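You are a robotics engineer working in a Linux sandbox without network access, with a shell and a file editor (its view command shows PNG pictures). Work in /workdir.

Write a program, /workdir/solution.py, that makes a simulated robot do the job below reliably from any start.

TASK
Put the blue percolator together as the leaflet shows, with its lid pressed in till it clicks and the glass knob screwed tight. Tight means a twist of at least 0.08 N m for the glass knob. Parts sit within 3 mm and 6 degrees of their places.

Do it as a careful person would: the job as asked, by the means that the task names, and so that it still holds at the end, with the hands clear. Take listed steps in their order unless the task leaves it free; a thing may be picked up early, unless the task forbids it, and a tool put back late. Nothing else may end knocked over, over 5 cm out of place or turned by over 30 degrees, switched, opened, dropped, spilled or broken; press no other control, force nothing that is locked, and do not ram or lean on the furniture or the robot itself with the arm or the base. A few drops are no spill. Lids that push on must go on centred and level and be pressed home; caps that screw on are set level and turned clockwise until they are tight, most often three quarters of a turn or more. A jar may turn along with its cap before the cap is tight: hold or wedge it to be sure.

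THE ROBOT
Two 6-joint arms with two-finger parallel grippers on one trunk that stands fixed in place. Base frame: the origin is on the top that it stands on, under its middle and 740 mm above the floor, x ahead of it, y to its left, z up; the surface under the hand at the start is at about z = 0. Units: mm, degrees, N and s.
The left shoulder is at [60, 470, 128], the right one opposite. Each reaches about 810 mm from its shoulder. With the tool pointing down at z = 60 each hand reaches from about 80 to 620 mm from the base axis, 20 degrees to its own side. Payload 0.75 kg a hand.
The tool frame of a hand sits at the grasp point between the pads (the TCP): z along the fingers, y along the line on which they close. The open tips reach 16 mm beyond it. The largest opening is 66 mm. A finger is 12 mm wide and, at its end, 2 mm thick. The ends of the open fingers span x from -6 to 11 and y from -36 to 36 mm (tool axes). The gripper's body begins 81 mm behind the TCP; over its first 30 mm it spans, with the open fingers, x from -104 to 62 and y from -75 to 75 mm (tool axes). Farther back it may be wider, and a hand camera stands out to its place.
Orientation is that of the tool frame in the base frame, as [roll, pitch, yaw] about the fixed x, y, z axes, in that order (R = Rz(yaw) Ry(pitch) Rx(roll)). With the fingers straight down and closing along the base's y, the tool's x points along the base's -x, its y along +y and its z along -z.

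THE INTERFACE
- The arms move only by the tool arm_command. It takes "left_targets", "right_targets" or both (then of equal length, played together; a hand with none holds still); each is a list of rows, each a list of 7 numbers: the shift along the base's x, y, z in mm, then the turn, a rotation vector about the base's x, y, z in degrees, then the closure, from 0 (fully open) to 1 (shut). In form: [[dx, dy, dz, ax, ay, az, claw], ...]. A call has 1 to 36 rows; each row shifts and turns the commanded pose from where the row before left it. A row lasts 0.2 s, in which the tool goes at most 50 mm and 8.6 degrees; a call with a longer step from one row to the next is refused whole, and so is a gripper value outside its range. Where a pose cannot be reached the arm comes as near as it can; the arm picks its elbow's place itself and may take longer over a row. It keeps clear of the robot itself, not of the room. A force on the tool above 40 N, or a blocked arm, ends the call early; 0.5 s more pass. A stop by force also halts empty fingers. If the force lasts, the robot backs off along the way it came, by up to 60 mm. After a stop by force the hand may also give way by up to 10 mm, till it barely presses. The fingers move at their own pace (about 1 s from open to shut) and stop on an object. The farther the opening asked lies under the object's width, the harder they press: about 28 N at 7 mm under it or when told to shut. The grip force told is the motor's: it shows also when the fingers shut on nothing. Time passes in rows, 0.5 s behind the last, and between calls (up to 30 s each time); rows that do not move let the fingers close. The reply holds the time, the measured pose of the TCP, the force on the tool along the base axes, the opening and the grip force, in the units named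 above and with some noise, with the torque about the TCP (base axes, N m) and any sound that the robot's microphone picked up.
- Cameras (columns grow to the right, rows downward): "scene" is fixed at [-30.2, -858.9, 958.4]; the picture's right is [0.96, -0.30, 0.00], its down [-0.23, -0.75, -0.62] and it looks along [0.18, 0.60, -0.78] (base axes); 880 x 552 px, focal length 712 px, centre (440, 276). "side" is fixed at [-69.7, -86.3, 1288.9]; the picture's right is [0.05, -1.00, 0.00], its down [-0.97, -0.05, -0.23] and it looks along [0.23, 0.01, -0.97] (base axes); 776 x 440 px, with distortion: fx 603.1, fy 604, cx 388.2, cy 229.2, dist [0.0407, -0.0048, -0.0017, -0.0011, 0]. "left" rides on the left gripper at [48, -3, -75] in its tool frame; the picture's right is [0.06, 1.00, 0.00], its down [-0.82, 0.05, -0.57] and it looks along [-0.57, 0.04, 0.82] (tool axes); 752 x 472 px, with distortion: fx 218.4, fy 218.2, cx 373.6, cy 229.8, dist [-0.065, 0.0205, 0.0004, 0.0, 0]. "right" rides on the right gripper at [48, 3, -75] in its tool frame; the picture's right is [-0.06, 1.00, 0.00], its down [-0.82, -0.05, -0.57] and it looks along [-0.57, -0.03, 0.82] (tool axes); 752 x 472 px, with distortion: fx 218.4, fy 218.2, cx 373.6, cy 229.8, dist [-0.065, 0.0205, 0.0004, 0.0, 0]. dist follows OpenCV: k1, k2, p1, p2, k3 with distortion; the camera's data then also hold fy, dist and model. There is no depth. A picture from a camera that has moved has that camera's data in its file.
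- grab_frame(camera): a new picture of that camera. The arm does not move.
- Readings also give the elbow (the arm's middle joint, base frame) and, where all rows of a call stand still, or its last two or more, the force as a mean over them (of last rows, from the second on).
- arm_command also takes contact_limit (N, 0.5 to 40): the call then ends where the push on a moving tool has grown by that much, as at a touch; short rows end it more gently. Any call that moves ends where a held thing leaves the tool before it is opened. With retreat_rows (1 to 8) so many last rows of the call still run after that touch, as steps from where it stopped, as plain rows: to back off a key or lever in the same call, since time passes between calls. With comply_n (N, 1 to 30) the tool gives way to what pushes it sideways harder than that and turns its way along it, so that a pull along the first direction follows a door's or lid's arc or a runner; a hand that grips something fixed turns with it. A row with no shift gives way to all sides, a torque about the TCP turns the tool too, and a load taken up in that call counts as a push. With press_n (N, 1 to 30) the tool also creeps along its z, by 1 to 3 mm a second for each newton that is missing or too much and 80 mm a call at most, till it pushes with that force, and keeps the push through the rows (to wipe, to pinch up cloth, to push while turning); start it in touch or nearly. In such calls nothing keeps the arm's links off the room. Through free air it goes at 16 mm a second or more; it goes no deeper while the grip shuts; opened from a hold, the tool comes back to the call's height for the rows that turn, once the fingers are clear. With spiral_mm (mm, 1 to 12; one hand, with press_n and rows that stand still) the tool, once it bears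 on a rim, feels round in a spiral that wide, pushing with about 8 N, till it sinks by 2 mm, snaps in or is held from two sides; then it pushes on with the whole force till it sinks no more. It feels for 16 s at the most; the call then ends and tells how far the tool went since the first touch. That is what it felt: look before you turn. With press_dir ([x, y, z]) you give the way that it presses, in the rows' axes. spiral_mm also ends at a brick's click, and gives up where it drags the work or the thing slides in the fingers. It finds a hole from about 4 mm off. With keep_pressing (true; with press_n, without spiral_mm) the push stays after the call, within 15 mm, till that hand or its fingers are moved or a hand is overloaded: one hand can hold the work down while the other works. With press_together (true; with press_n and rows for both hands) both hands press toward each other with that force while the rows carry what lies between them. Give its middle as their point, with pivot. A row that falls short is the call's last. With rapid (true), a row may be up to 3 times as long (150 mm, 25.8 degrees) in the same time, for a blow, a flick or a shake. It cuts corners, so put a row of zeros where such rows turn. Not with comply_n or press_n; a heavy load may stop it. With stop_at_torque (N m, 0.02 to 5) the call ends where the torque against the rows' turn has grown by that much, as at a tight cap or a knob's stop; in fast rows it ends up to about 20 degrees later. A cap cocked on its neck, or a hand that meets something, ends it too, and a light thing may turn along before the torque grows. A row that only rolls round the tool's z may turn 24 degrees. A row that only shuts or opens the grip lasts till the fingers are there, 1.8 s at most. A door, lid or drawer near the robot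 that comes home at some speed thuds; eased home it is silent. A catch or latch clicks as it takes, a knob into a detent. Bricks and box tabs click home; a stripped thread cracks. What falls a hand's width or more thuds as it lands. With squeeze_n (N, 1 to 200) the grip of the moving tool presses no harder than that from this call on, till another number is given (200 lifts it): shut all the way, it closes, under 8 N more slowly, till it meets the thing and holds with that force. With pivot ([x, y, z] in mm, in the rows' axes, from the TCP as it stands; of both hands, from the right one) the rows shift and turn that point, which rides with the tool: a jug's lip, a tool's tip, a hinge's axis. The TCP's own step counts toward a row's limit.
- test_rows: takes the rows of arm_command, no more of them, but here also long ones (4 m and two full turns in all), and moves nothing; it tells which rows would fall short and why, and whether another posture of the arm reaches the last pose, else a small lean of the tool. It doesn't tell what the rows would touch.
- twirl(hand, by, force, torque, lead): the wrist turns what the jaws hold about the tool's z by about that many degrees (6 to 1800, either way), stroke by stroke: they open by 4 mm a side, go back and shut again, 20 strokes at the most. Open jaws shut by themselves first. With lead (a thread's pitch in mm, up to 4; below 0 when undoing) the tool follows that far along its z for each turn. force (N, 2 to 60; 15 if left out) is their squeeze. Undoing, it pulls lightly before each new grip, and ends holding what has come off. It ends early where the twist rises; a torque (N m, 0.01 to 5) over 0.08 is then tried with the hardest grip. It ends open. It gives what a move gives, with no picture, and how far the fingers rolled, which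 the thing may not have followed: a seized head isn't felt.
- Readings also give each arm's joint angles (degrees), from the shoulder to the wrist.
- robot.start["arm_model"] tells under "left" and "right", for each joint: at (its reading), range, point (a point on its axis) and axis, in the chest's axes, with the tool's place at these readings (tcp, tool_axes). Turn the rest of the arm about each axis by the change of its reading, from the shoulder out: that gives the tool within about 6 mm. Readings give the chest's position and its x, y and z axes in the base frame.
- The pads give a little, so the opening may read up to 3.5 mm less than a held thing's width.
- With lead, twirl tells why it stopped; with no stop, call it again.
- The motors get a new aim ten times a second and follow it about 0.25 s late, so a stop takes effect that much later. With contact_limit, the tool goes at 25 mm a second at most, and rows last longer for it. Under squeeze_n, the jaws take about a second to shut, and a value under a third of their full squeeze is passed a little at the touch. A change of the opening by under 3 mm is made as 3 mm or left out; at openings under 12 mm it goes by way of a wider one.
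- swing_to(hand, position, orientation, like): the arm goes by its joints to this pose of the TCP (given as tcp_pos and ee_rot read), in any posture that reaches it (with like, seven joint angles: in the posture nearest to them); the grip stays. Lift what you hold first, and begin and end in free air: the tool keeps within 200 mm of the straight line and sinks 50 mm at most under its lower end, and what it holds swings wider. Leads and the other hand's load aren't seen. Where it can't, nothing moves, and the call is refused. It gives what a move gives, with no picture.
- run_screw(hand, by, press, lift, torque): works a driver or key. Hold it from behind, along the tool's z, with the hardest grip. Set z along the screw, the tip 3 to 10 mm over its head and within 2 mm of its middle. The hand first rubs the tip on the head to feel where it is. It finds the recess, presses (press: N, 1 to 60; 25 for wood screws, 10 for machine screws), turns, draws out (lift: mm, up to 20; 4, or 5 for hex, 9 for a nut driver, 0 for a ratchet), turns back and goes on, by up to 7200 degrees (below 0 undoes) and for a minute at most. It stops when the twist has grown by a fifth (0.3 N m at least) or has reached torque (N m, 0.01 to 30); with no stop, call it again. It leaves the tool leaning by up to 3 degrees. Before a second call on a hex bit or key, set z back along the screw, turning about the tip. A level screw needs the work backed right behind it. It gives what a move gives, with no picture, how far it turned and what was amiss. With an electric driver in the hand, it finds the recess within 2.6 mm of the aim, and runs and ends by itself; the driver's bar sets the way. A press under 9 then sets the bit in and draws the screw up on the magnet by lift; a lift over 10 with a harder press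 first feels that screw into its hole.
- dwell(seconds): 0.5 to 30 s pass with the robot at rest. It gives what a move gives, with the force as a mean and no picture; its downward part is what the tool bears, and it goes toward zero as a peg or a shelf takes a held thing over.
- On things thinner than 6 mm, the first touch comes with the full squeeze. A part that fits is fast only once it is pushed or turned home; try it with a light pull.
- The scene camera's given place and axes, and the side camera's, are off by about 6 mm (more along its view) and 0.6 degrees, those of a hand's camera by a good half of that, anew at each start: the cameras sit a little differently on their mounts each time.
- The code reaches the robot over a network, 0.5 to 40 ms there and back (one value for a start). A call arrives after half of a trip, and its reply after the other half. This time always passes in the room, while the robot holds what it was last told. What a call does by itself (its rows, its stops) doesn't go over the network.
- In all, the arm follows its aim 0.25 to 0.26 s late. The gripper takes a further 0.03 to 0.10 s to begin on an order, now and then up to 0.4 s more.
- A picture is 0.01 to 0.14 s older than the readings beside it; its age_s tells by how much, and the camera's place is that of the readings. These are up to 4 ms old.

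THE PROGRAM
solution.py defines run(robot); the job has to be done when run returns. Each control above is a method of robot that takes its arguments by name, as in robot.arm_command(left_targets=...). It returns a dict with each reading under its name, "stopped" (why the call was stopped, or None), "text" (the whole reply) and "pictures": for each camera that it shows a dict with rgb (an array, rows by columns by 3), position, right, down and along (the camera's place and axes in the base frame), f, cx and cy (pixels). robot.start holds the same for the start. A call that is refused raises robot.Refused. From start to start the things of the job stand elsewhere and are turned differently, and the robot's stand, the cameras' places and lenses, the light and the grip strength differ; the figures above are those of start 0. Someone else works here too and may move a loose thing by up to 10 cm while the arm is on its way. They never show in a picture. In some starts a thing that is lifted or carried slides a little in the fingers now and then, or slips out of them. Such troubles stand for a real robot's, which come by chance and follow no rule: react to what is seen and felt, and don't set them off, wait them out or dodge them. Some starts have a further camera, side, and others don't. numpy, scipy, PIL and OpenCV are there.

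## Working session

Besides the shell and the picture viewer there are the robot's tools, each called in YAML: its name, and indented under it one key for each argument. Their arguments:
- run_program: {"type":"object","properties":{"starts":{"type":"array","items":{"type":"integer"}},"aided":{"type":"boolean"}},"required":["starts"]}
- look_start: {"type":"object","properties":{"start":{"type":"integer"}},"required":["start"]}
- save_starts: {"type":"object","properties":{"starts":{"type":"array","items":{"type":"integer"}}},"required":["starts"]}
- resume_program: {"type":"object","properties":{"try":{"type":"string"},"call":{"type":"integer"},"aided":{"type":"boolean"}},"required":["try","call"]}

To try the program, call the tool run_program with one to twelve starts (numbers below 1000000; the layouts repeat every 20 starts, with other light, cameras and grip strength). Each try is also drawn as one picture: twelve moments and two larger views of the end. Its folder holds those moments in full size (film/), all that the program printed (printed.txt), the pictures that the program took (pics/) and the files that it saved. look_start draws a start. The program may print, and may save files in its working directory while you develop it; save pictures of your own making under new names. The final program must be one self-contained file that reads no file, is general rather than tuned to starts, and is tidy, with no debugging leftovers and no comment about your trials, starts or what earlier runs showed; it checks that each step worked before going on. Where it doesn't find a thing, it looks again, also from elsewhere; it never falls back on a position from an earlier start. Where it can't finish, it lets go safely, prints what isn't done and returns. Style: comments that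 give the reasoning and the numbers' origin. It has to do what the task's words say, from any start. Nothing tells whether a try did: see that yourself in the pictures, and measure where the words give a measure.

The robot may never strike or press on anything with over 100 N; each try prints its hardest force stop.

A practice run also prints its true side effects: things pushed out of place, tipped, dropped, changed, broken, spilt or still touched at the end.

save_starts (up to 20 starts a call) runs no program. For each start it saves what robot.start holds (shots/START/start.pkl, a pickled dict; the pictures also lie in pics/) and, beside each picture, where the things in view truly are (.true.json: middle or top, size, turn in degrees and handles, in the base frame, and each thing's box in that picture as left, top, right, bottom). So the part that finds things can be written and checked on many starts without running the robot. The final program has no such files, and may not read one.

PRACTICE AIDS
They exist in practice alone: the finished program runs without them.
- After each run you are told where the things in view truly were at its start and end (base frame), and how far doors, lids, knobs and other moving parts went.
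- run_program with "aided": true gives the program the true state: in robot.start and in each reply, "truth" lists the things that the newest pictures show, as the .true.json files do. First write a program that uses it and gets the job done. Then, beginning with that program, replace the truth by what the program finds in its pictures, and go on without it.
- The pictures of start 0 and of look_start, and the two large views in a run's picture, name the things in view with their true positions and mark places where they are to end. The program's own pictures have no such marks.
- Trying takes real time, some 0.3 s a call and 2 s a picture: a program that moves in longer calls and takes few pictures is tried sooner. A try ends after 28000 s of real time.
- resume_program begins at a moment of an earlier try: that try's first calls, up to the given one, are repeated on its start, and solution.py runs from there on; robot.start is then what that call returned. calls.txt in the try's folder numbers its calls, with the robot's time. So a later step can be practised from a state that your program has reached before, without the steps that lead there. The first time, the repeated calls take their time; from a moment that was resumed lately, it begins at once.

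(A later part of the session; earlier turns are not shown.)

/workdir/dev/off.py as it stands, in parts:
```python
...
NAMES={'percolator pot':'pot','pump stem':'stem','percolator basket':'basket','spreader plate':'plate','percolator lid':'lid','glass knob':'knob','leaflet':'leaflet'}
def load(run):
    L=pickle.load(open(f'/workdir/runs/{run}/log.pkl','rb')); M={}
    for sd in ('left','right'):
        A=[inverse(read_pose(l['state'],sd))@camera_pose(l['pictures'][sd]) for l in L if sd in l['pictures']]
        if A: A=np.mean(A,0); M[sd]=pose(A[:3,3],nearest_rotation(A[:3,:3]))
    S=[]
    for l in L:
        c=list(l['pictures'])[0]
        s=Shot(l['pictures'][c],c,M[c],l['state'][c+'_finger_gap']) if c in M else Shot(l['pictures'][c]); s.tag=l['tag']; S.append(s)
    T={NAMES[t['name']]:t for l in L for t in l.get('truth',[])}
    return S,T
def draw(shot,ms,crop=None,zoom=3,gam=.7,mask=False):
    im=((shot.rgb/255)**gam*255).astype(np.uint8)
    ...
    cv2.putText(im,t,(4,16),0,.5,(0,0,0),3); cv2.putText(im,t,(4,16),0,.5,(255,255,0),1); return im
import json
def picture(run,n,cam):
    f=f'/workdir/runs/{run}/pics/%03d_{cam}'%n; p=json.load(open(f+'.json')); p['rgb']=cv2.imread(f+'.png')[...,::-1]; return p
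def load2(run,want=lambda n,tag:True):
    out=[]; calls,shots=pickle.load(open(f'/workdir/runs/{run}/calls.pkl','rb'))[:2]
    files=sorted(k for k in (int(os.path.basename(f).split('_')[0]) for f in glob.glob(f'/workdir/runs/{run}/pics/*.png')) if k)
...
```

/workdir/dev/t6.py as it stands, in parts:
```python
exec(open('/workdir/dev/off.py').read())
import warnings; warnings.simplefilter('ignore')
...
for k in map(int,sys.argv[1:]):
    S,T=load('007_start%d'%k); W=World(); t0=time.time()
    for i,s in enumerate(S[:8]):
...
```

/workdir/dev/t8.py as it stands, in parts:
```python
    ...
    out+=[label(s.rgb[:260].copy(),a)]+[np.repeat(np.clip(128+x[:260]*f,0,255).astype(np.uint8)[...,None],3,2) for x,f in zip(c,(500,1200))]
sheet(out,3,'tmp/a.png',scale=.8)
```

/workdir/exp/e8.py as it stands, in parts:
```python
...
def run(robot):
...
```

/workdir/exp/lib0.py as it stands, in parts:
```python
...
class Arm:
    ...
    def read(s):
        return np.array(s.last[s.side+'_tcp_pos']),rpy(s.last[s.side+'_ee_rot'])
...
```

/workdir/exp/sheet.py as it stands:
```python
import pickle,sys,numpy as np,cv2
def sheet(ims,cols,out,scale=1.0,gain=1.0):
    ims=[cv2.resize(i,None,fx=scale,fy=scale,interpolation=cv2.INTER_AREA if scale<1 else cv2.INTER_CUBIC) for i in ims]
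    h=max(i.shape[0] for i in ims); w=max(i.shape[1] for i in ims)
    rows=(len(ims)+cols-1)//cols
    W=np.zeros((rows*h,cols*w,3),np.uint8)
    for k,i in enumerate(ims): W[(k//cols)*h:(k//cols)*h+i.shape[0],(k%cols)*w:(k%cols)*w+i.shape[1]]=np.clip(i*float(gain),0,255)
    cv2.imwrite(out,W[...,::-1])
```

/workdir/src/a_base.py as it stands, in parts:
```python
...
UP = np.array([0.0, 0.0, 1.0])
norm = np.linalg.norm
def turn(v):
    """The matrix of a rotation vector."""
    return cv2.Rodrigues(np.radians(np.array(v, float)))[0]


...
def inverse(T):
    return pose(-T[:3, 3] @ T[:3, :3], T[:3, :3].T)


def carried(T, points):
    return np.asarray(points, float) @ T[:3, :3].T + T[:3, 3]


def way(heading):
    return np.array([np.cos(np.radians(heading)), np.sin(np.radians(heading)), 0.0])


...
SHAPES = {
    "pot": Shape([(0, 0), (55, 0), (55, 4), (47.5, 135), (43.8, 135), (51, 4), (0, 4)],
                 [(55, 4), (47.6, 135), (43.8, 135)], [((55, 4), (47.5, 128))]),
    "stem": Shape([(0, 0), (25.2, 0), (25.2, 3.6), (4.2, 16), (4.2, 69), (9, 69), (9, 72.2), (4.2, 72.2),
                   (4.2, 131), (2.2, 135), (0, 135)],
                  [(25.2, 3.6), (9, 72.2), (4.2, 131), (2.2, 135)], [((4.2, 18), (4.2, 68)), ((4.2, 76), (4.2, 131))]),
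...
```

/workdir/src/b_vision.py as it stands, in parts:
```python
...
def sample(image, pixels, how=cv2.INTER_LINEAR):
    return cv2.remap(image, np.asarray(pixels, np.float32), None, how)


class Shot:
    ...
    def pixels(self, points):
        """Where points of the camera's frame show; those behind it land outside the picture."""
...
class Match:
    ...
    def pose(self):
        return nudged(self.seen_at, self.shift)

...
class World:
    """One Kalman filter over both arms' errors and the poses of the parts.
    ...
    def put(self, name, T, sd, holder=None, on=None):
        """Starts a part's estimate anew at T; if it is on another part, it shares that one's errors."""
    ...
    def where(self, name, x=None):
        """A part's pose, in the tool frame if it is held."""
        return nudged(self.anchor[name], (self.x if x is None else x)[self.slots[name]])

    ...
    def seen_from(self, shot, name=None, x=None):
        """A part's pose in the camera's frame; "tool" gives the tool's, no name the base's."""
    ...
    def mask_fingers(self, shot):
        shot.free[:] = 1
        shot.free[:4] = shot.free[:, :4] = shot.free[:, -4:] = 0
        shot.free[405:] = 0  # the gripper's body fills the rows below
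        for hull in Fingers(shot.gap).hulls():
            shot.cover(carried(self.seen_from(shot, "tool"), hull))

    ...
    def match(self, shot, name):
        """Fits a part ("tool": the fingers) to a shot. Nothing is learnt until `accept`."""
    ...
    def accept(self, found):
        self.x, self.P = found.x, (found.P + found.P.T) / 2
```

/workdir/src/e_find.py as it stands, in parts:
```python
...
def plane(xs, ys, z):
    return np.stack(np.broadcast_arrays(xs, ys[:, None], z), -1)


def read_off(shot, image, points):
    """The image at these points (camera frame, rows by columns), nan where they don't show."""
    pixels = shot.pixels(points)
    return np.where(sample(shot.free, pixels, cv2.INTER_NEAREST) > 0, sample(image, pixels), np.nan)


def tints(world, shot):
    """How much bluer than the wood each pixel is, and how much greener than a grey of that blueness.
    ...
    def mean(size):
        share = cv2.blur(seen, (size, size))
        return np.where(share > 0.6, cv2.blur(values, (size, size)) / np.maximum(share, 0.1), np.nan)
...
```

```bash
cd /workdir
cat runs/013_start13/printed.txt | cut -c1-170 | head -90; python3 - <<'E'
import pickle,numpy as np
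C=pickle.load(open('/workdir/runs/013_start13/calls.pkl','rb'))[0]
for n,name,kw,r in C:
    if name=='arm_command' and (20<n<115):
        s=np.sum(kw['right_targets'],0)
        print(n,len(kw['right_targets']),np.round(s[:3],1),r['right_tcp_pos'],r['right_ft_force'],r['right_finger_gap'])
E
```

```text
5 hover fing 0.97/90/s7 stem 0.57/129/s5 basket 0.62/225/s2 plate 0.53/17/s0 lid 0.77/23/s1
9 near stem 0.53/132/s2 basket 0.73/223/s2 plate 0.75/13/s0
held up -0.2588517891150559 [-0.25 -1.13  0.26]
22 at stem 0.52/133/s0 basket 0.73/223/s0
gap 7.6 21.2
in hand [  5.22  -0.31 135.78]
26 lifted stem 0.67/103/s0 basket 0.71/223/s1 plate 0.51/64/s0
in hand [  5.16  -0.31 135.38] [-0.  0. -1.] gap 7.6 stem c[237.0, -84.0, 95.0] tilt 2 yaw -135.0 z[27.0, 164.0]
29 peek stem 0.48/103/s6 pot 0.71/169/s3
in hand [  5.36  -0.29 134.32] [ 0.  0. -1.] gap 7.6 stem c[65.0, -262.0, 224.0] tilt 1 yaw -111.0 z[156.0, 292.0]
32 over stem 0.50/103/s3 pot 0.76/174/s1
settle True 1 [-0.16  0.21 -0.69]
44 deep stem 0.59/103/s1 pot 0.74/119/s12 lid 0.69/106/s3
held up -0.4404633853012001 part z [  53.21 -258.27    0.56] [-1.7, 1.4, 11.7]
52 down stem 0.31/95/s0 pot 0.78/100/s4 lid 0.81/44/s3
stem c[59.0, -262.0, 72.0] tilt 0 yaw -111.0 z[4.0, 139.0]
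56 after stem 0.42/129/s3 pot 0.77/126/s2 basket 0.51/23/s4 lid 0.62/149/s1
stem c[59.0, -262.0, 72.0] tilt 0 yaw -111.0 z[4.0, 139.0] pot c[57.0, -263.0, 68.0] tilt 0 yaw 173.0 z[0.0, 135.0] [  52.99 -259.22    2.43] [-0.01 -0.    1.  ] [  52.63
60 hover fing 0.90/90/s7 basket 0.61/213/s3 plate 0.53/140/s3
64 near basket 0.58/179/s0 plate 0.48/140/s3
held up -0.5165847279630498 [0.16 0.29 0.52]
73 at basket 0.50/166/s2 plate 0.46/140/s1
gap 13.6 21.5
in hand [ 4.33 -0.14 44.79]
77 lifted basket 0.49/144/s0 plate 0.52/100/s0
in hand [ 3.98 -0.15 44.82] [-0.  0. -1.] gap 13.6 basket c[144.0, -67.0, 49.0] tilt 2 yaw 81.0 z[26.0, 73.0]
80 peek basket 0.51/142/s2 stem 0.35/135/s3 pot 0.74/78/s12 lid 0.59/93/s1
in hand [ 4.12 -0.01 44.74] [-0. -0. -1.] gap 13.6 basket c[56.0, -221.0, 173.0] tilt 0 yaw 94.0 z[151.0, 196.0]
83 over basket 0.57/142/s2 stem 0.56/18/s2 pot 0.74/98/s1 lid 0.66/166/s0
settle True 5 [-0.06  0.16 -1.22]
  enter 2 held up -0.8 [-0.11 -0.07  0.77] 4 [-0.8, 2.6, 4.6]
  enter 0 held up -0.4 [-0.02 -0.07  0.38] 2 [-0.3, 2.3, 3.4]
  enter -2 held up 0.6 [ 0.07  0.24 -0.61] 1 [-0.4, 2.7, 4.0]
  enter -4 held up -0.4 [-0.06 -0.2   0.36] 2 [0.5, 0.8, 3.3]
  enter -6 held up 0.2 [ 0.23  0.32 -0.22] 1 [-0.4, 1.1, 3.6]
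held up 0.6664716102882551 part z [  52.55 -257.63   73.67] [-0.5, 5.0, 13.5]
115 down basket 0.23/119/s1 stem 0.34/63/s3 pot 0.75/97/s2 lid 0.83/34/s1
basket c[58.0, -263.0, 98.0] tilt 0 yaw 93.0 z[76.0, 121.0]
119 after basket 0.72/144/s3 stem 0.31/45/s6 pot 0.77/125/s2 lid 0.68/116/s0
basket c[59.0, -263.0, 98.0] tilt 0 yaw 94.0 z[76.0, 121.0] pot c[57.0, -263.0, 68.0] tilt 0 yaw 173.0 z[0.0, 135.0] [  52.74 -259.12   75.67] [0.   0.01 1.  ] [  53.1  -
123 hover fing 0.93/90/s8 plate 0.60/139/s9
127 near plate 0.54/131/s5
held up 0.8059854482165534 [ 0.06 -0.65 -0.81]
141 at plate 0.46/125/s24
gap 19.0 21.2
in hand [ 6.41  0.96 27.41]
145 lifted plate 0.56/98/s6
in hand [ 4.69  0.03 26.15] [-0.03 -0.01 -1.  ] gap 19.0 plate c[178.0, 38.0, 20.0] tilt 3 yaw 129.0 z[9.0, 31.0]
148 peek plate 0.44/97/s1 basket 0.74/114/s1 stem 0.64/47/s2 pot 0.73/72/s10 lid 0.74/49/s1
in hand [ 4.71 -0.   26.04] [-0.04 -0.01 -1.  ] gap 19.0 plate c[57.0, -222.0, 164.0] tilt 2 yaw 144.0 z[154.0, 173.0]
151 over plate 0.31/98/s1 basket 0.64/66/s0 pot 0.72/122/s0 lid 0.63/124/s0
settle True 2 [-0.26  0.23 -1.64]
  enter 2 held up 0.2 [-0.51 -0.06 -0.17] 4 [-0.1, 1.7, 2.7]
  enter 0 held up 0.3 [-0.15 -0.23 -0.31] 2 [0.5, 0.2, 4.4]
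  enter -2 held up 0.2 [ 0.31 -0.37 -0.22] 2 [0.6, 0.7, 4.1]
  enter -4 held up -0.1 [1.6  0.09 0.11] 1 [0.5, 0.2, 3.6]
  enter -6 held up 0.4 [ 0.65  0.1  -0.37] 1 [-0.7, 0.5, 4.7]
held up 1.856505375891885 part z [  51.97 -256.24  114.86] [-1.2, 4.9, 27.1]
174 down plate 0.36/76/s10 basket 0.39/47/s7 stem 0.56/36/s3 pot 0.77/123/s7 lid 0.80/43/s2
plate c[59.0, -263.0, 124.0] tilt 1 yaw 143.0 z[115.0, 134.0]
178 after plate 0.59/100/s4 basket 0.61/24/s5 stem 0.45/38/s4 pot 0.77/141/s2 lid 0.59/149/s2
plate c[59.0, -263.0, 125.0] tilt 0 yaw 143.0 z[116.0, 133.0] pot c[57.0, -263.0, 68.0] tilt 0 yaw 173.0 z[0.0, 135.0] [  53.   -257.32  116.39] [ 0.   -0.02  1.  ] [  52
182 hover fing 0.90/90/s9 lid 0.56/166/s11
186 near lid 0.58/155/s4
held up 0.4299102653315465 [ 0.2   0.85 -0.43]
192 at lid 0.61/151/s4
gap 33.2 20.8
in hand [ 3.45  0.82 38.02]
196 lifted lid 0.66/127/s2
in hand [ 3.15  0.05 38.48] [ 0.01 -0.01 -1.  ] gap 33.2 lid c[325.0, -307.0, 44.0] tilt 1 yaw -141.0 z[29.0, 59.0]
199 peek lid 0.63/128/s1 plate 0.83/36/s6 pot 0.81/49/s14
in hand [ 3.21  0.04 38.45] [ 0.02 -0.01 -1.  ] gap 33.2 lid c[58.0, -218.0, 162.0] tilt 0 yaw -82.0 z[147.0, 176.0]
202 over lid 0.61/128/s0
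settle True 7 [0.22 0.27 0.55]
  enter 2 held up 0.1 [ 0.53 -1.47 -0.15] 3 [-0.2, 2.5, 2.4]
  enter 0 held up -0.2 [0.28 0.78 0.17] 1 [-0.3, 6.3, 2.2]
  enter -2 held up 0.2 [ 0.25  0.26 -0.17] 1 [-1.0, 4.3, 2.0]
  enter -4 held up -0.1 [0.12 0.1  0.06] 2 [-0.3, 3.4, 3.3]
  enter -6 held up 0.5 [-0.02 -0.59 -0.5 ] 4 [0.2, 1.3, 12.5]
held up 0.15336933496521965 part z [  52.5  -258.97  126.15] [-1.6, 3.3, 12.8]
224 down lid 0.15/80/s1 plate 0.49/15/s1 stem 0.35/26/s11 pot 0.35/75/s13
lid c[59.0, -263.0, 144.0] tilt 0 yaw -81.0 z[130.0, 158.0]
   [226 arm_command] None heard: snap
228 after lid 0.64/152/s5 plate 0.83/17/s0 stem 0.56/27/s16
lid c[59.0, -264.0, 144.0] tilt 0 yaw -81.0 z[130.0, 158.0] pot c[57.0, -263.0, 68.0] tilt 0 yaw 173.0 z[0.0, 135.0] [  52.97 -259.72  129.02] [ 0.   -0.01  1.  ] [  52.8
232 hover fing 0.94/90/s3 knob 0.32/99/s1
236 near knob 0.30/101/s1
held up -0.47767131737129276 [ 0.51 -0.44  0.48]
246 at knob 0.25/94/s6
gap 31.8 21.1
21 1 [0. 0. 0.] [236.8, -66.9, 135.1] [0.8, 1.0, 4.5] 34.0
23 3 [0. 0. 0.] [236.4, -67.8, 132.8] [0.4, -0.9, 2.1] 7.6
24 3 [ 0.1 -0.1 40.1] [235.7, -69.1, 160.3] [0.3, 1.0, -5.2] 7.6
25 1 [0. 0. 0.] [235.7, -69.1, 160.4] [0.6, 1.2, -6.1] 7.6
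27 18 [-178.2 -180.1  115.4] [59.4, -246.6, 291.0] [-0.8, 5.1, 3.4] 7.6
28 1 [0. 0. 0.] [59.3, -246.5, 290.0] [-0.6, 4.9, 6.1] 7.6
30 1 [ -5.7  -0.  -10.8] [54.8, -246.4, 280.1] [-0.3, 4.3, 4.7] 7.6
31 1 [0. 0. 0.] [54.7, -246.4, 280.1] [-0.5, 3.5, 4.2] 7.6
33 1 [-1.6 -0.6 -7.7] [52.8, -246.5, 271.1] [0.0, 6.6, 4.6] 7.6
34 1 [  0.   0. -15.] [52.8, -247.4, 256.4] [-0.3, 5.9, 3.8] 7.6
35 1 [  0.   0. -15.] [52.8, -247.5, 241.6] [-0.8, 6.1, 4.3] 7.6
36 1 [  0.   0. -15.] [52.6, -247.3, 227.5] [-0.5, 6.1, 4.4] 7.6
37 1 [  0.   0. -15.] [53.0, -247.4, 213.7] [-0.8, 3.9, 4.0] 7.6
38 1 [  0.   0. -15.] [52.7, -247.5, 198.7] [0.0, 2.5, 3.1] 7.6
39 1 [  0.   0. -15.] [52.7, -248.1, 184.0] [0.3, 1.3, 2.8] 7.6
40 1 [  0.   0. -15.] [52.7, -248.6, 169.7] [0.2, 0.3, 3.5] 7.6
41 1 [  0.   0. -12.] [52.3, -249.1, 157.3] [-0.2, -0.3, 3.5] 7.6
42 1 [-0.1  1.5 -2.1] [52.5, -247.8, 155.1] [-0.3, 1.0, 4.6] 7.6
43 1 [0. 0. 0.] [52.5, -247.6, 154.8] [0.8, 0.7, 4.0] 7.6
45 1 [ 1.3  1.6 -5.5] [52.9, -245.7, 149.8] [0.1, 0.6, 4.0] 7.6
46 1 [ 0.   0.  -1.7] [53.5, -245.6, 148.0] [-1.0, 0.0, 4.5] 7.6
47 1 [ 0.  0. -5.] [53.4, -245.3, 142.7] [0.6, 0.7, 3.3] 7.6
48 1 [ 0.  0. -5.] [53.5, -245.1, 137.8] [0.9, 0.4, 6.0] 7.6
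49 1 [ 0.  0. -4.] [53.2, -243.9, 137.0] [0.6, -1.0, 13.0] 7.6
50 1 [ 0.1 -2.2 -3.3] [53.7, -245.5, 132.5] [-1.7, 1.4, 11.7] 7.6
51 1 [0. 0. 0.] [53.7, -245.5, 132.3] [-0.8, 1.8, 12.4] 7.6
53 3 [0. 0. 0.] [54.3, -246.7, 129.9] [-0.7, 0.9, 4.0] 19.6
54 4 [ 0.5 -0.3 44.6] [54.3, -249.3, 167.7] [0.8, 0.6, -5.5] 19.6
55 1 [0. 0. 0.] [54.3, -249.3, 167.9] [1.2, -0.3, -4.6] 19.6
57 3 [0. 0. 0.] [52.7, -249.3, 168.6] [-1.1, 1.0, -3.5] 24.6
58 13 [ 86.2 200.5 -42.9] [140.2, -47.9, 131.9] [0.4, 1.0, 3.9] 24.6
59 1 [0. 0. 0.] [140.3, -48.2, 130.6] [-0.2, 2.0, 3.9] 24.6
61 2 [  0.1   0.  -56.4] [139.8, -48.5, 75.3] [1.1, 1.3, 4.3] 24.6
62 1 [0. 0. 0.] [139.7, -48.9, 73.9] [-0.5, -2.2, 2.7] 24.6
65 1 [ 0.3  1.7 -6.1] [140.0, -46.9, 67.9] [1.1, -0.6, 2.1] 24.6
66 1 [ 0.   0.  -1.4] [140.4, -46.5, 67.3] [-0.3, 1.1, 4.6] 24.6
67 1 [ 0.  0. -6.] [140.3, -46.5, 60.9] [1.0, 1.2, 3.3] 24.6
68 1 [ 0.  0. -6.] [140.3, -45.4, 54.5] [0.9, 2.4, 3.8] 24.6
69 1 [-0.2 -1.1 -6. ] [140.1, -46.9, 48.6] [0.8, 1.1, 4.1] 24.6
70 1 [ 0.  0. -5.] [140.1, -46.5, 43.7] [0.8, 2.3, 3.8] 24.6
71 1 [ 0.   0.  -1.1] [140.1, -47.1, 41.8] [0.0, -0.6, 2.9] 24.6
72 1 [0. 0. 0.] [140.1, -47.1, 41.7] [0.5, -0.7, 3.3] 24.6
74 3 [0. 0. 0.] [140.1, -46.9, 41.7] [-0.4, 1.2, 2.9] 13.6
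75 3 [ 0.3 -0.1 39.8] [140.0, -50.9, 67.6] [0.2, 0.6, -6.2] 13.6
76 1 [0. 0. 0.] [139.7, -51.2, 68.3] [0.5, 2.4, -6.8] 13.6
78 14 [ -89.2 -158.9  111.6] [50.8, -204.2, 194.2] [-0.9, 4.7, 2.4] 13.6
79 1 [0. 0. 0.] [50.5, -204.2, 193.6] [-0.4, 5.1, 2.3] 13.6
81 1 [  2.6 -42.5  -3.8] [52.7, -245.1, 189.7] [-0.7, 5.4, 0.9] 13.6
82 1 [0. 0. 0.] [53.1, -247.0, 189.0] [-0.5, 5.1, 2.6] 13.6
84 1 [ 0.6 -0.5 -3.1] [53.2, -248.5, 186.4] [-0.5, 6.2, 2.5] 13.6
85 1 [0.5 0.9 0. ] [54.3, -248.1, 186.3] [-0.7, 3.0, 2.4] 13.6
86 1 [-0.5  0.5  0. ] [54.4, -247.9, 186.3] [0.2, 1.4, 2.1] 13.6
87 1 [-0.5  0.5  0. ] [54.4, -247.9, 186.3] [1.0, 1.6, 0.9] 13.6
88 1 [-0.5  0.5  0. ] [53.9, -247.7, 186.4] [0.5, -0.8, 0.8] 13.6
89 1 [ 0.  0. -2.] [53.8, -247.2, 186.2] [-0.2, 0.1, 2.5] 13.6
90 1 [ 0.  -0.5 -2. ] [53.8, -247.0, 184.0] [0.2, 2.0, 4.1] 13.6
91 1 [ 0.  -0.6 -1.4] [53.8, -247.3, 183.2] [0.4, 2.6, 3.2] 13.6
92 1 [ 0.  -0.5 -1. ] [53.9, -247.6, 181.5] [-0.8, 2.6, 4.6] 13.6
93 1 [ 0.  0. -1.] [53.9, -247.6, 181.5] [-0.4, 2.0, 3.8] 13.6
94 1 [ 0.  0. -1.] [53.8, -247.6, 179.9] [-0.3, 2.3, 3.4] 13.6
95 1 [ 0.   0.  -1.3] [53.7, -247.9, 178.9] [-0.4, 2.7, 4.0] 13.6
96 1 [ 0.  0. -2.] [53.6, -247.2, 177.3] [-0.4, -0.4, 2.5] 13.6
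97 1 [ 0.  -0.5 -1. ] [53.8, -247.6, 176.0] [0.5, 0.8, 3.3] 13.6
98 1 [ 0.   0.  -1.3] [53.5, -248.1, 174.6] [-0.4, 1.1, 3.6] 13.6
99 1 [ 0.  0. -5.] [53.7, -247.9, 169.6] [-0.4, 1.6, 4.0] 13.6
100 1 [ 0.  0. -5.] [53.5, -248.0, 164.8] [-0.3, 0.3, 2.9] 13.6
101 1 [ 0.  0. -5.] [53.3, -247.5, 159.6] [0.1, 0.5, 4.4] 13.6
102 1 [ 0.  0. -5.] [53.4, -247.6, 154.5] [-0.9, 0.4, 4.2] 13.6
103 1 [ 0.  0. -5.] [53.4, -248.7, 149.5] [-0.9, 0.9, 3.6] 13.6
104 1 [-0.   0.8 -5. ] [53.5, -247.6, 144.9] [0.9, 0.4, 4.2] 13.6
105 1 [ 0.  0. -5.] [53.3, -247.9, 140.0] [0.2, 0.4, 3.5] 13.6
106 1 [ 0.  0. -5.] [52.9, -247.2, 134.5] [0.9, 0.2, 4.2] 13.6
107 1 [ 0.  0. -5.] [53.0, -248.4, 129.9] [0.1, 0.7, 3.8] 13.6
108 1 [ 0.  0. -5.] [52.8, -247.6, 124.8] [0.3, 0.4, 3.8] 13.6
109 1 [ 0.  0. -5.] [53.0, -247.1, 120.0] [0.7, 0.5, 4.8] 13.6
110 1 [ 0.   0.  -2.9] [52.8, -246.3, 118.5] [-0.3, -0.2, 8.3] 13.6
111 1 [ 0.1 -1.2 -1.6] [52.7, -246.0, 118.0] [0.2, 3.3, 13.5] 13.6
112 1 [ 0.1 -1.6 -1.1] [52.8, -247.0, 118.1] [-0.3, 5.2, 13.7] 13.6
113 1 [ 0.1 -0.9 -1.2] [52.9, -246.9, 117.3] [-0.5, 5.0, 13.5] 13.6
114 1 [0. 0. 0.] [52.9, -247.0, 117.2] [-0.6, 4.9, 12.9] 13.6
```

```bash
cd /workdir && cat > dev/t9.py <<'E'
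exec(open('/workdir/dev/off.py').read())
import warnings; warnings.simplefilter('ignore')
out=[];o2=[]
for k in (0,1,3,4,6,7):
    S,T=load('007_start%d'%k); W=World(); S=S[:8]
    for s in S:
        m=W.match(s,'tool')
        if m.share>.6: W.accept(m)
        W.mask_fingers(s)
    for n in SHAPES: W.put(n,pose([*T[n]['centre'][:2],0]),[1,1,.05,.02,.02,.01])
    for n in ('pot','lid','stem'):
        for s in S:
            m=W.match(s,n)
            if m.count>60 and m.share>.5: W.accept(m)
    G=plane(np.arange(-200,900,4.),np.arange(-800,700,4.),0.)
    M=np.nanmean([np.clip((read_off(s,tints(W,s)[0],carried(W.seen_from(s),G))-.08)/.08,0,1) for s in S],0)
    im=np.repeat((np.nan_to_num(M,nan=.5)*255).astype(np.uint8)[...,None],3,2).copy()
    L=pose([*T['leaflet']['centre'][:2],0],turn([0,0,T['leaflet']['yaw']]))
    for p in carried(L,[(-210,-96,0),(210,-96,0)]): cv2.circle(im,(int((p[0]+200)/4),int((p[1]+800)/4)),3,(255,0,0),-1)
    o2.append(im)
    r,z=np.meshgrid(np.arange(-110,110,.8),np.arange(150,-5,-.8)); P=W.where('pot')[:3,3]+r[...,None]*way(T['pot']['yaw'])+z[...,None]*UP
    def q(s):
        e=inverse(W.seen_from(s))[:3,3]-W.where('pot')[:3,3]-UP*70; return abs(e@way(T['pot']['yaw']+90))/norm(e)*np.isfinite(read_off(s,s.image[...,0].copy(),carried(W.seen_from(s),P))).mean()**3
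    s=max(S,key=q); im=sample(s.rgb,s.pixels(carried(W.seen_from(s),P)))
    for rr in range(-100,101,20): cv2.line(im,(int((rr+110)/.8),0),(int((rr+110)/.8),400),(255,255,0),1)
    for zz in range(0,141,20): cv2.line(im,(0,int((150-zz)/.8)),(400,int((150-zz)/.8)),(255,255,0),1)
    out.append(im)
sheet(out,3,'tmp/a.png',scale=1.8); sheet(o2,6,'tmp/b.png',scale=1)
E
python3 dev/t9.py
```

```text
Traceback (most recent call last):
  File "/workdir/dev/t9.py", line 18, in <module>
    L=pose([*T['leaflet']['centre'][:2],0],turn([0,0,T['leaflet']['yaw']]))
             ~^^^^^^^^^^^
KeyError: 'leaflet'
```

View /workdir/tmp/a.png

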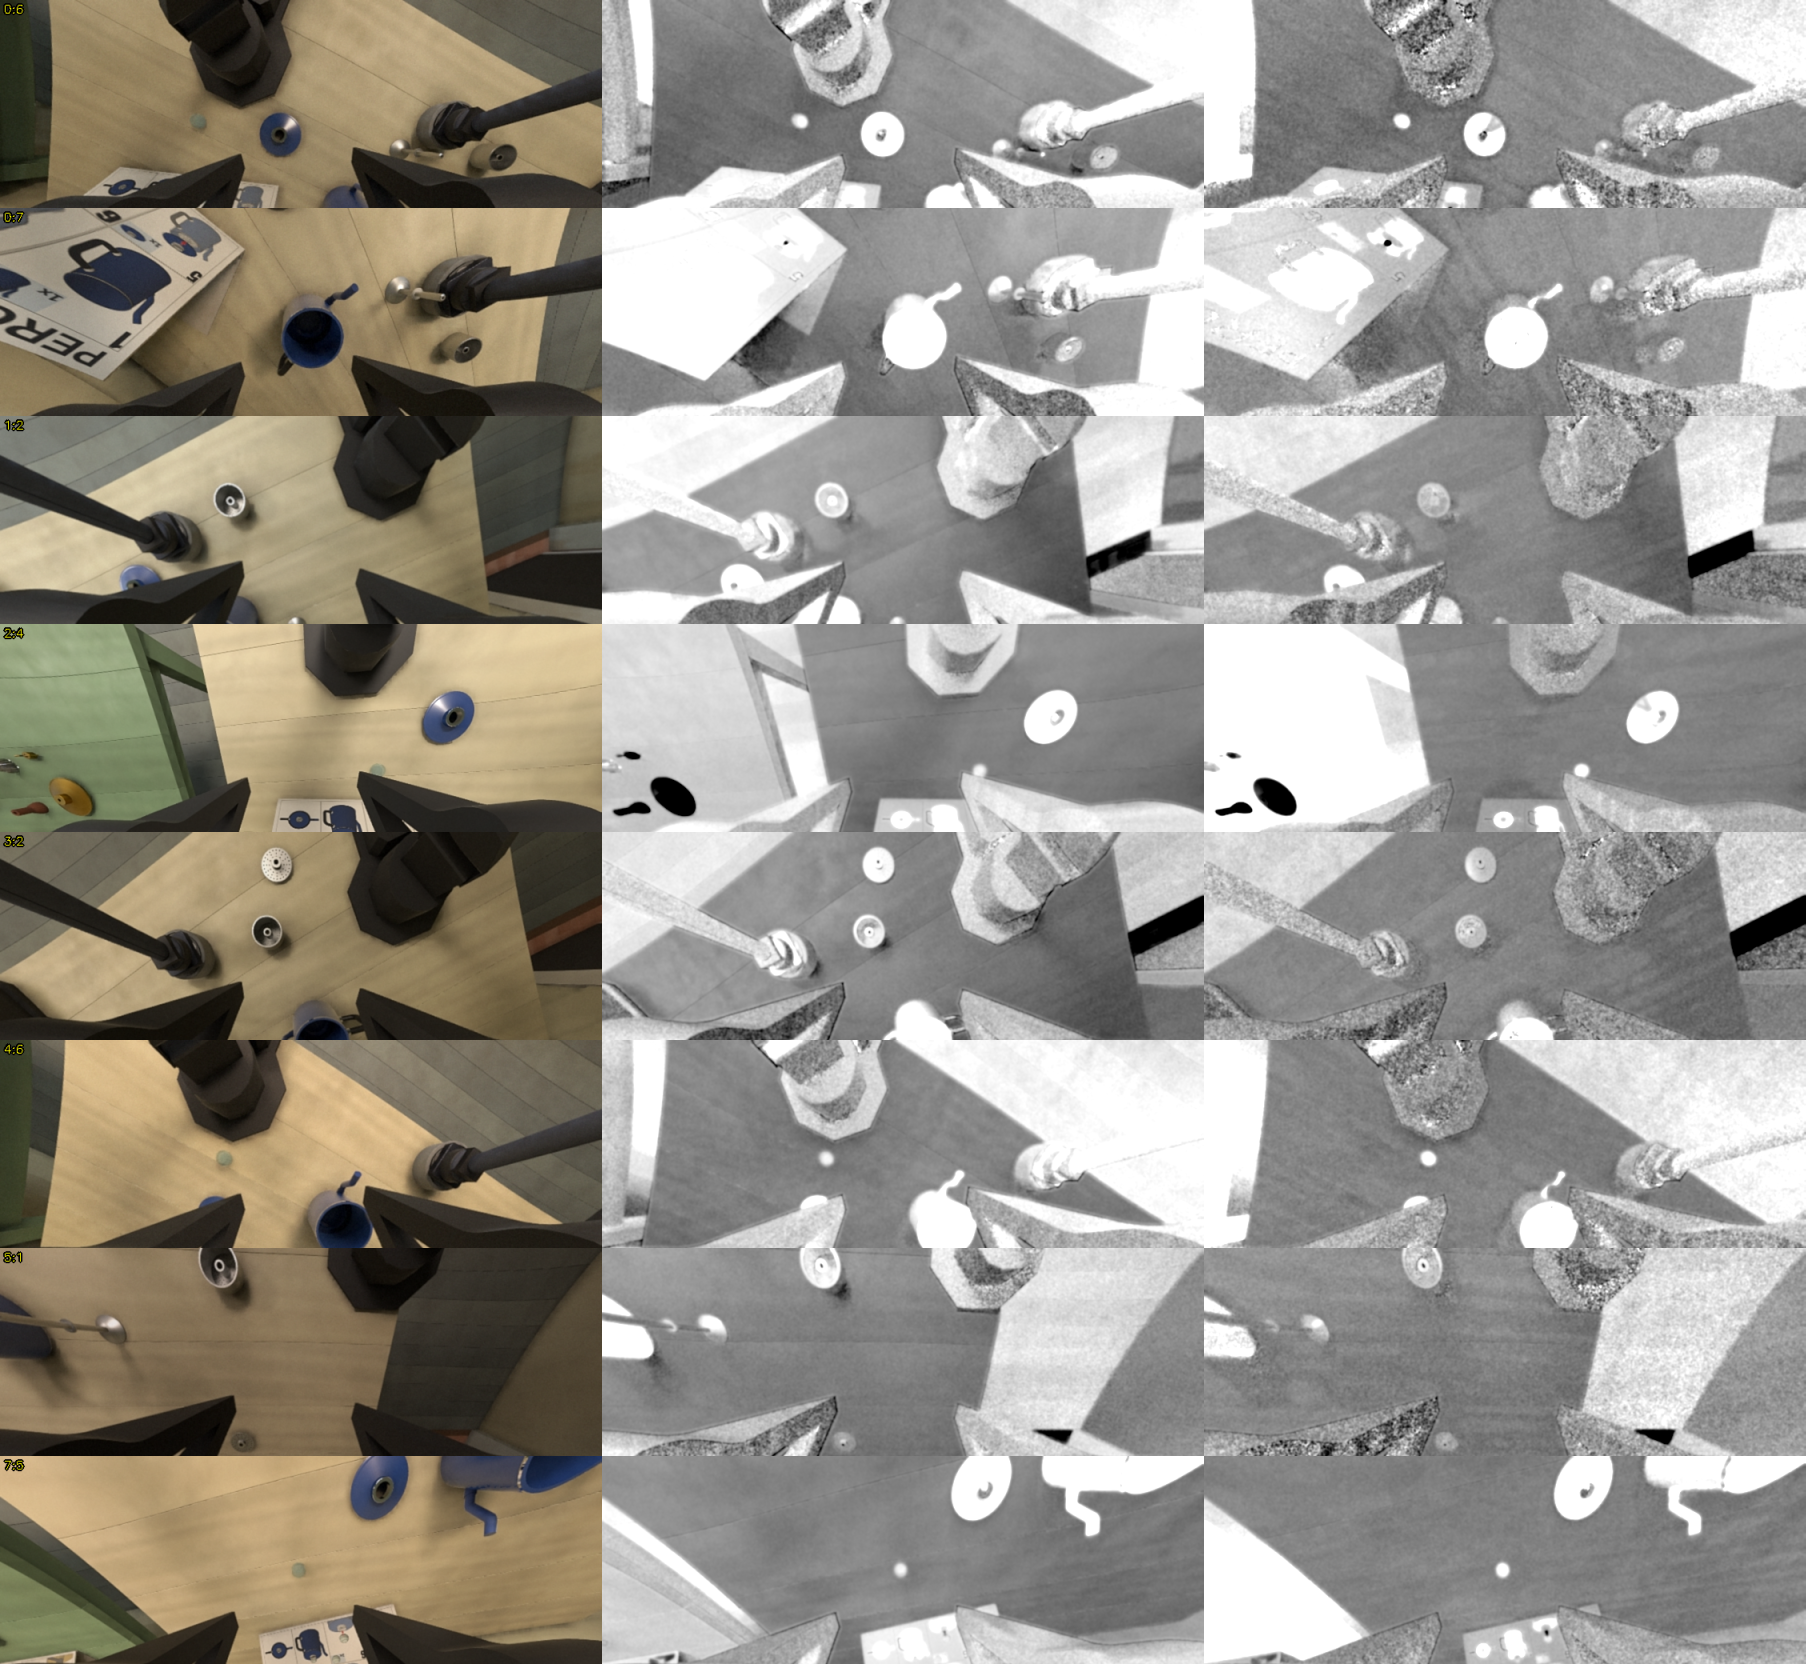

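View /workdir/tmp/b.png

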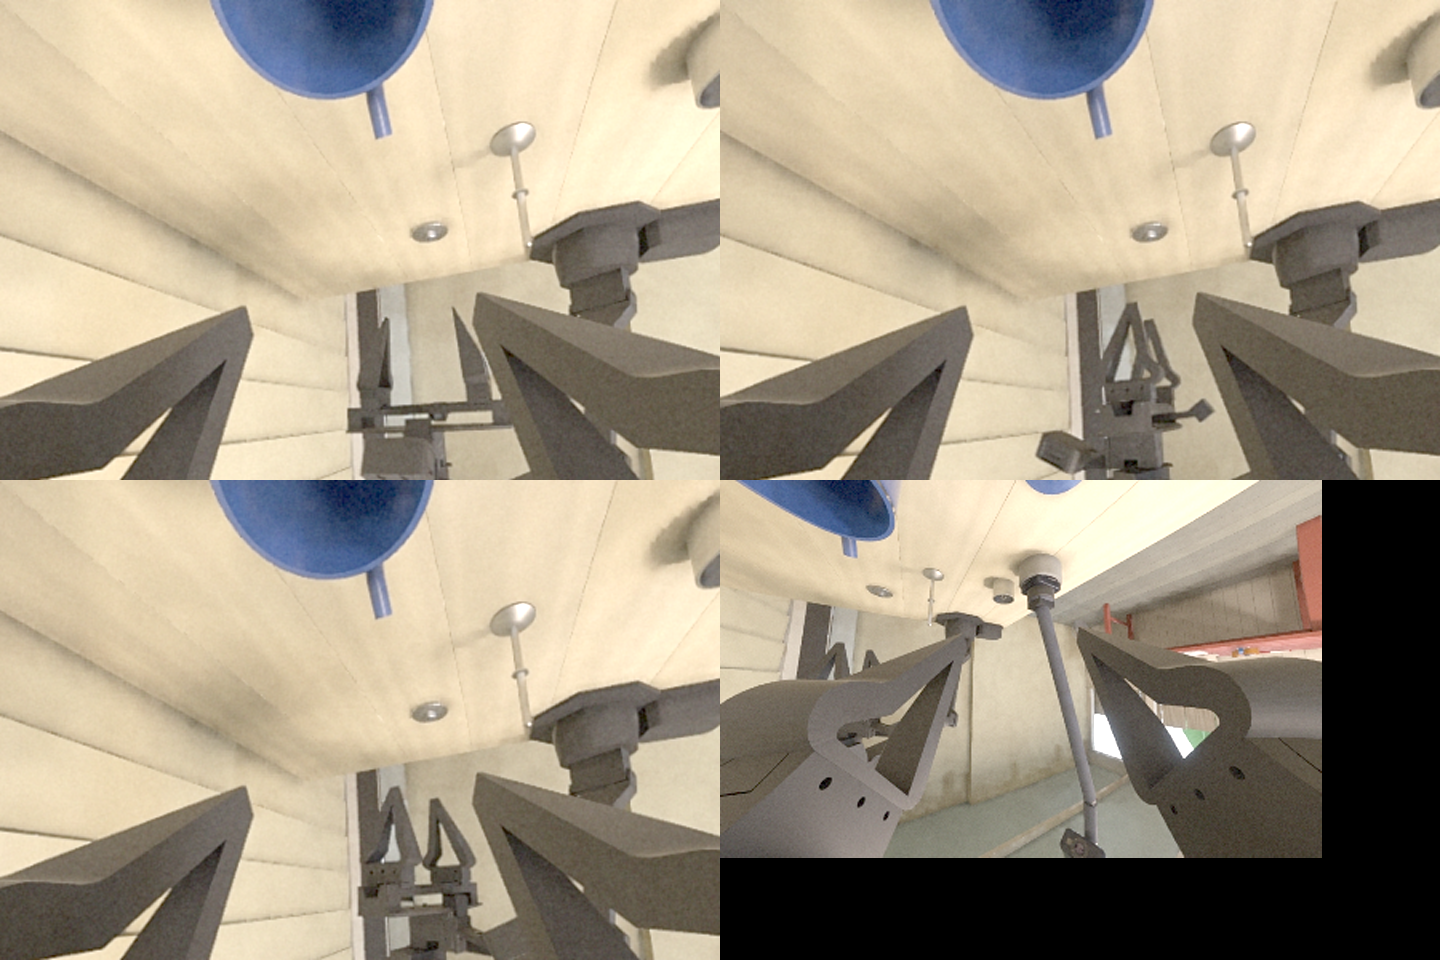

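```bash
cd /workdir && python3 - <<'E'
s=open('dev/off.py').read()
s=s.replace("    return S,T\n","    import json\n    for f in glob.glob('/workdir/shots/%d/pics/*.true.json'%(int(run.split('start')[1])%20)):\n        for t in json.load(open(f))['things']: T.setdefault(NAMES[t['name']],t)\n    return S,T\n",1)
open('dev/off.py','w').write(s)
E
rm -f tmp/a.png tmp/b.png; python3 dev/t9.py && python3 -c "
import cv2,numpy as np
a=cv2.imread('tmp/a.png');b=cv2.imread('tmp/b.png');b=cv2.resize(b,(a.shape[1],int(b.shape[0]*a.shape[1]/b.shape[1])));cv2.imwrite('tmp/a.png',np.vstack([a,b]))"
```

```text
(no output)
```

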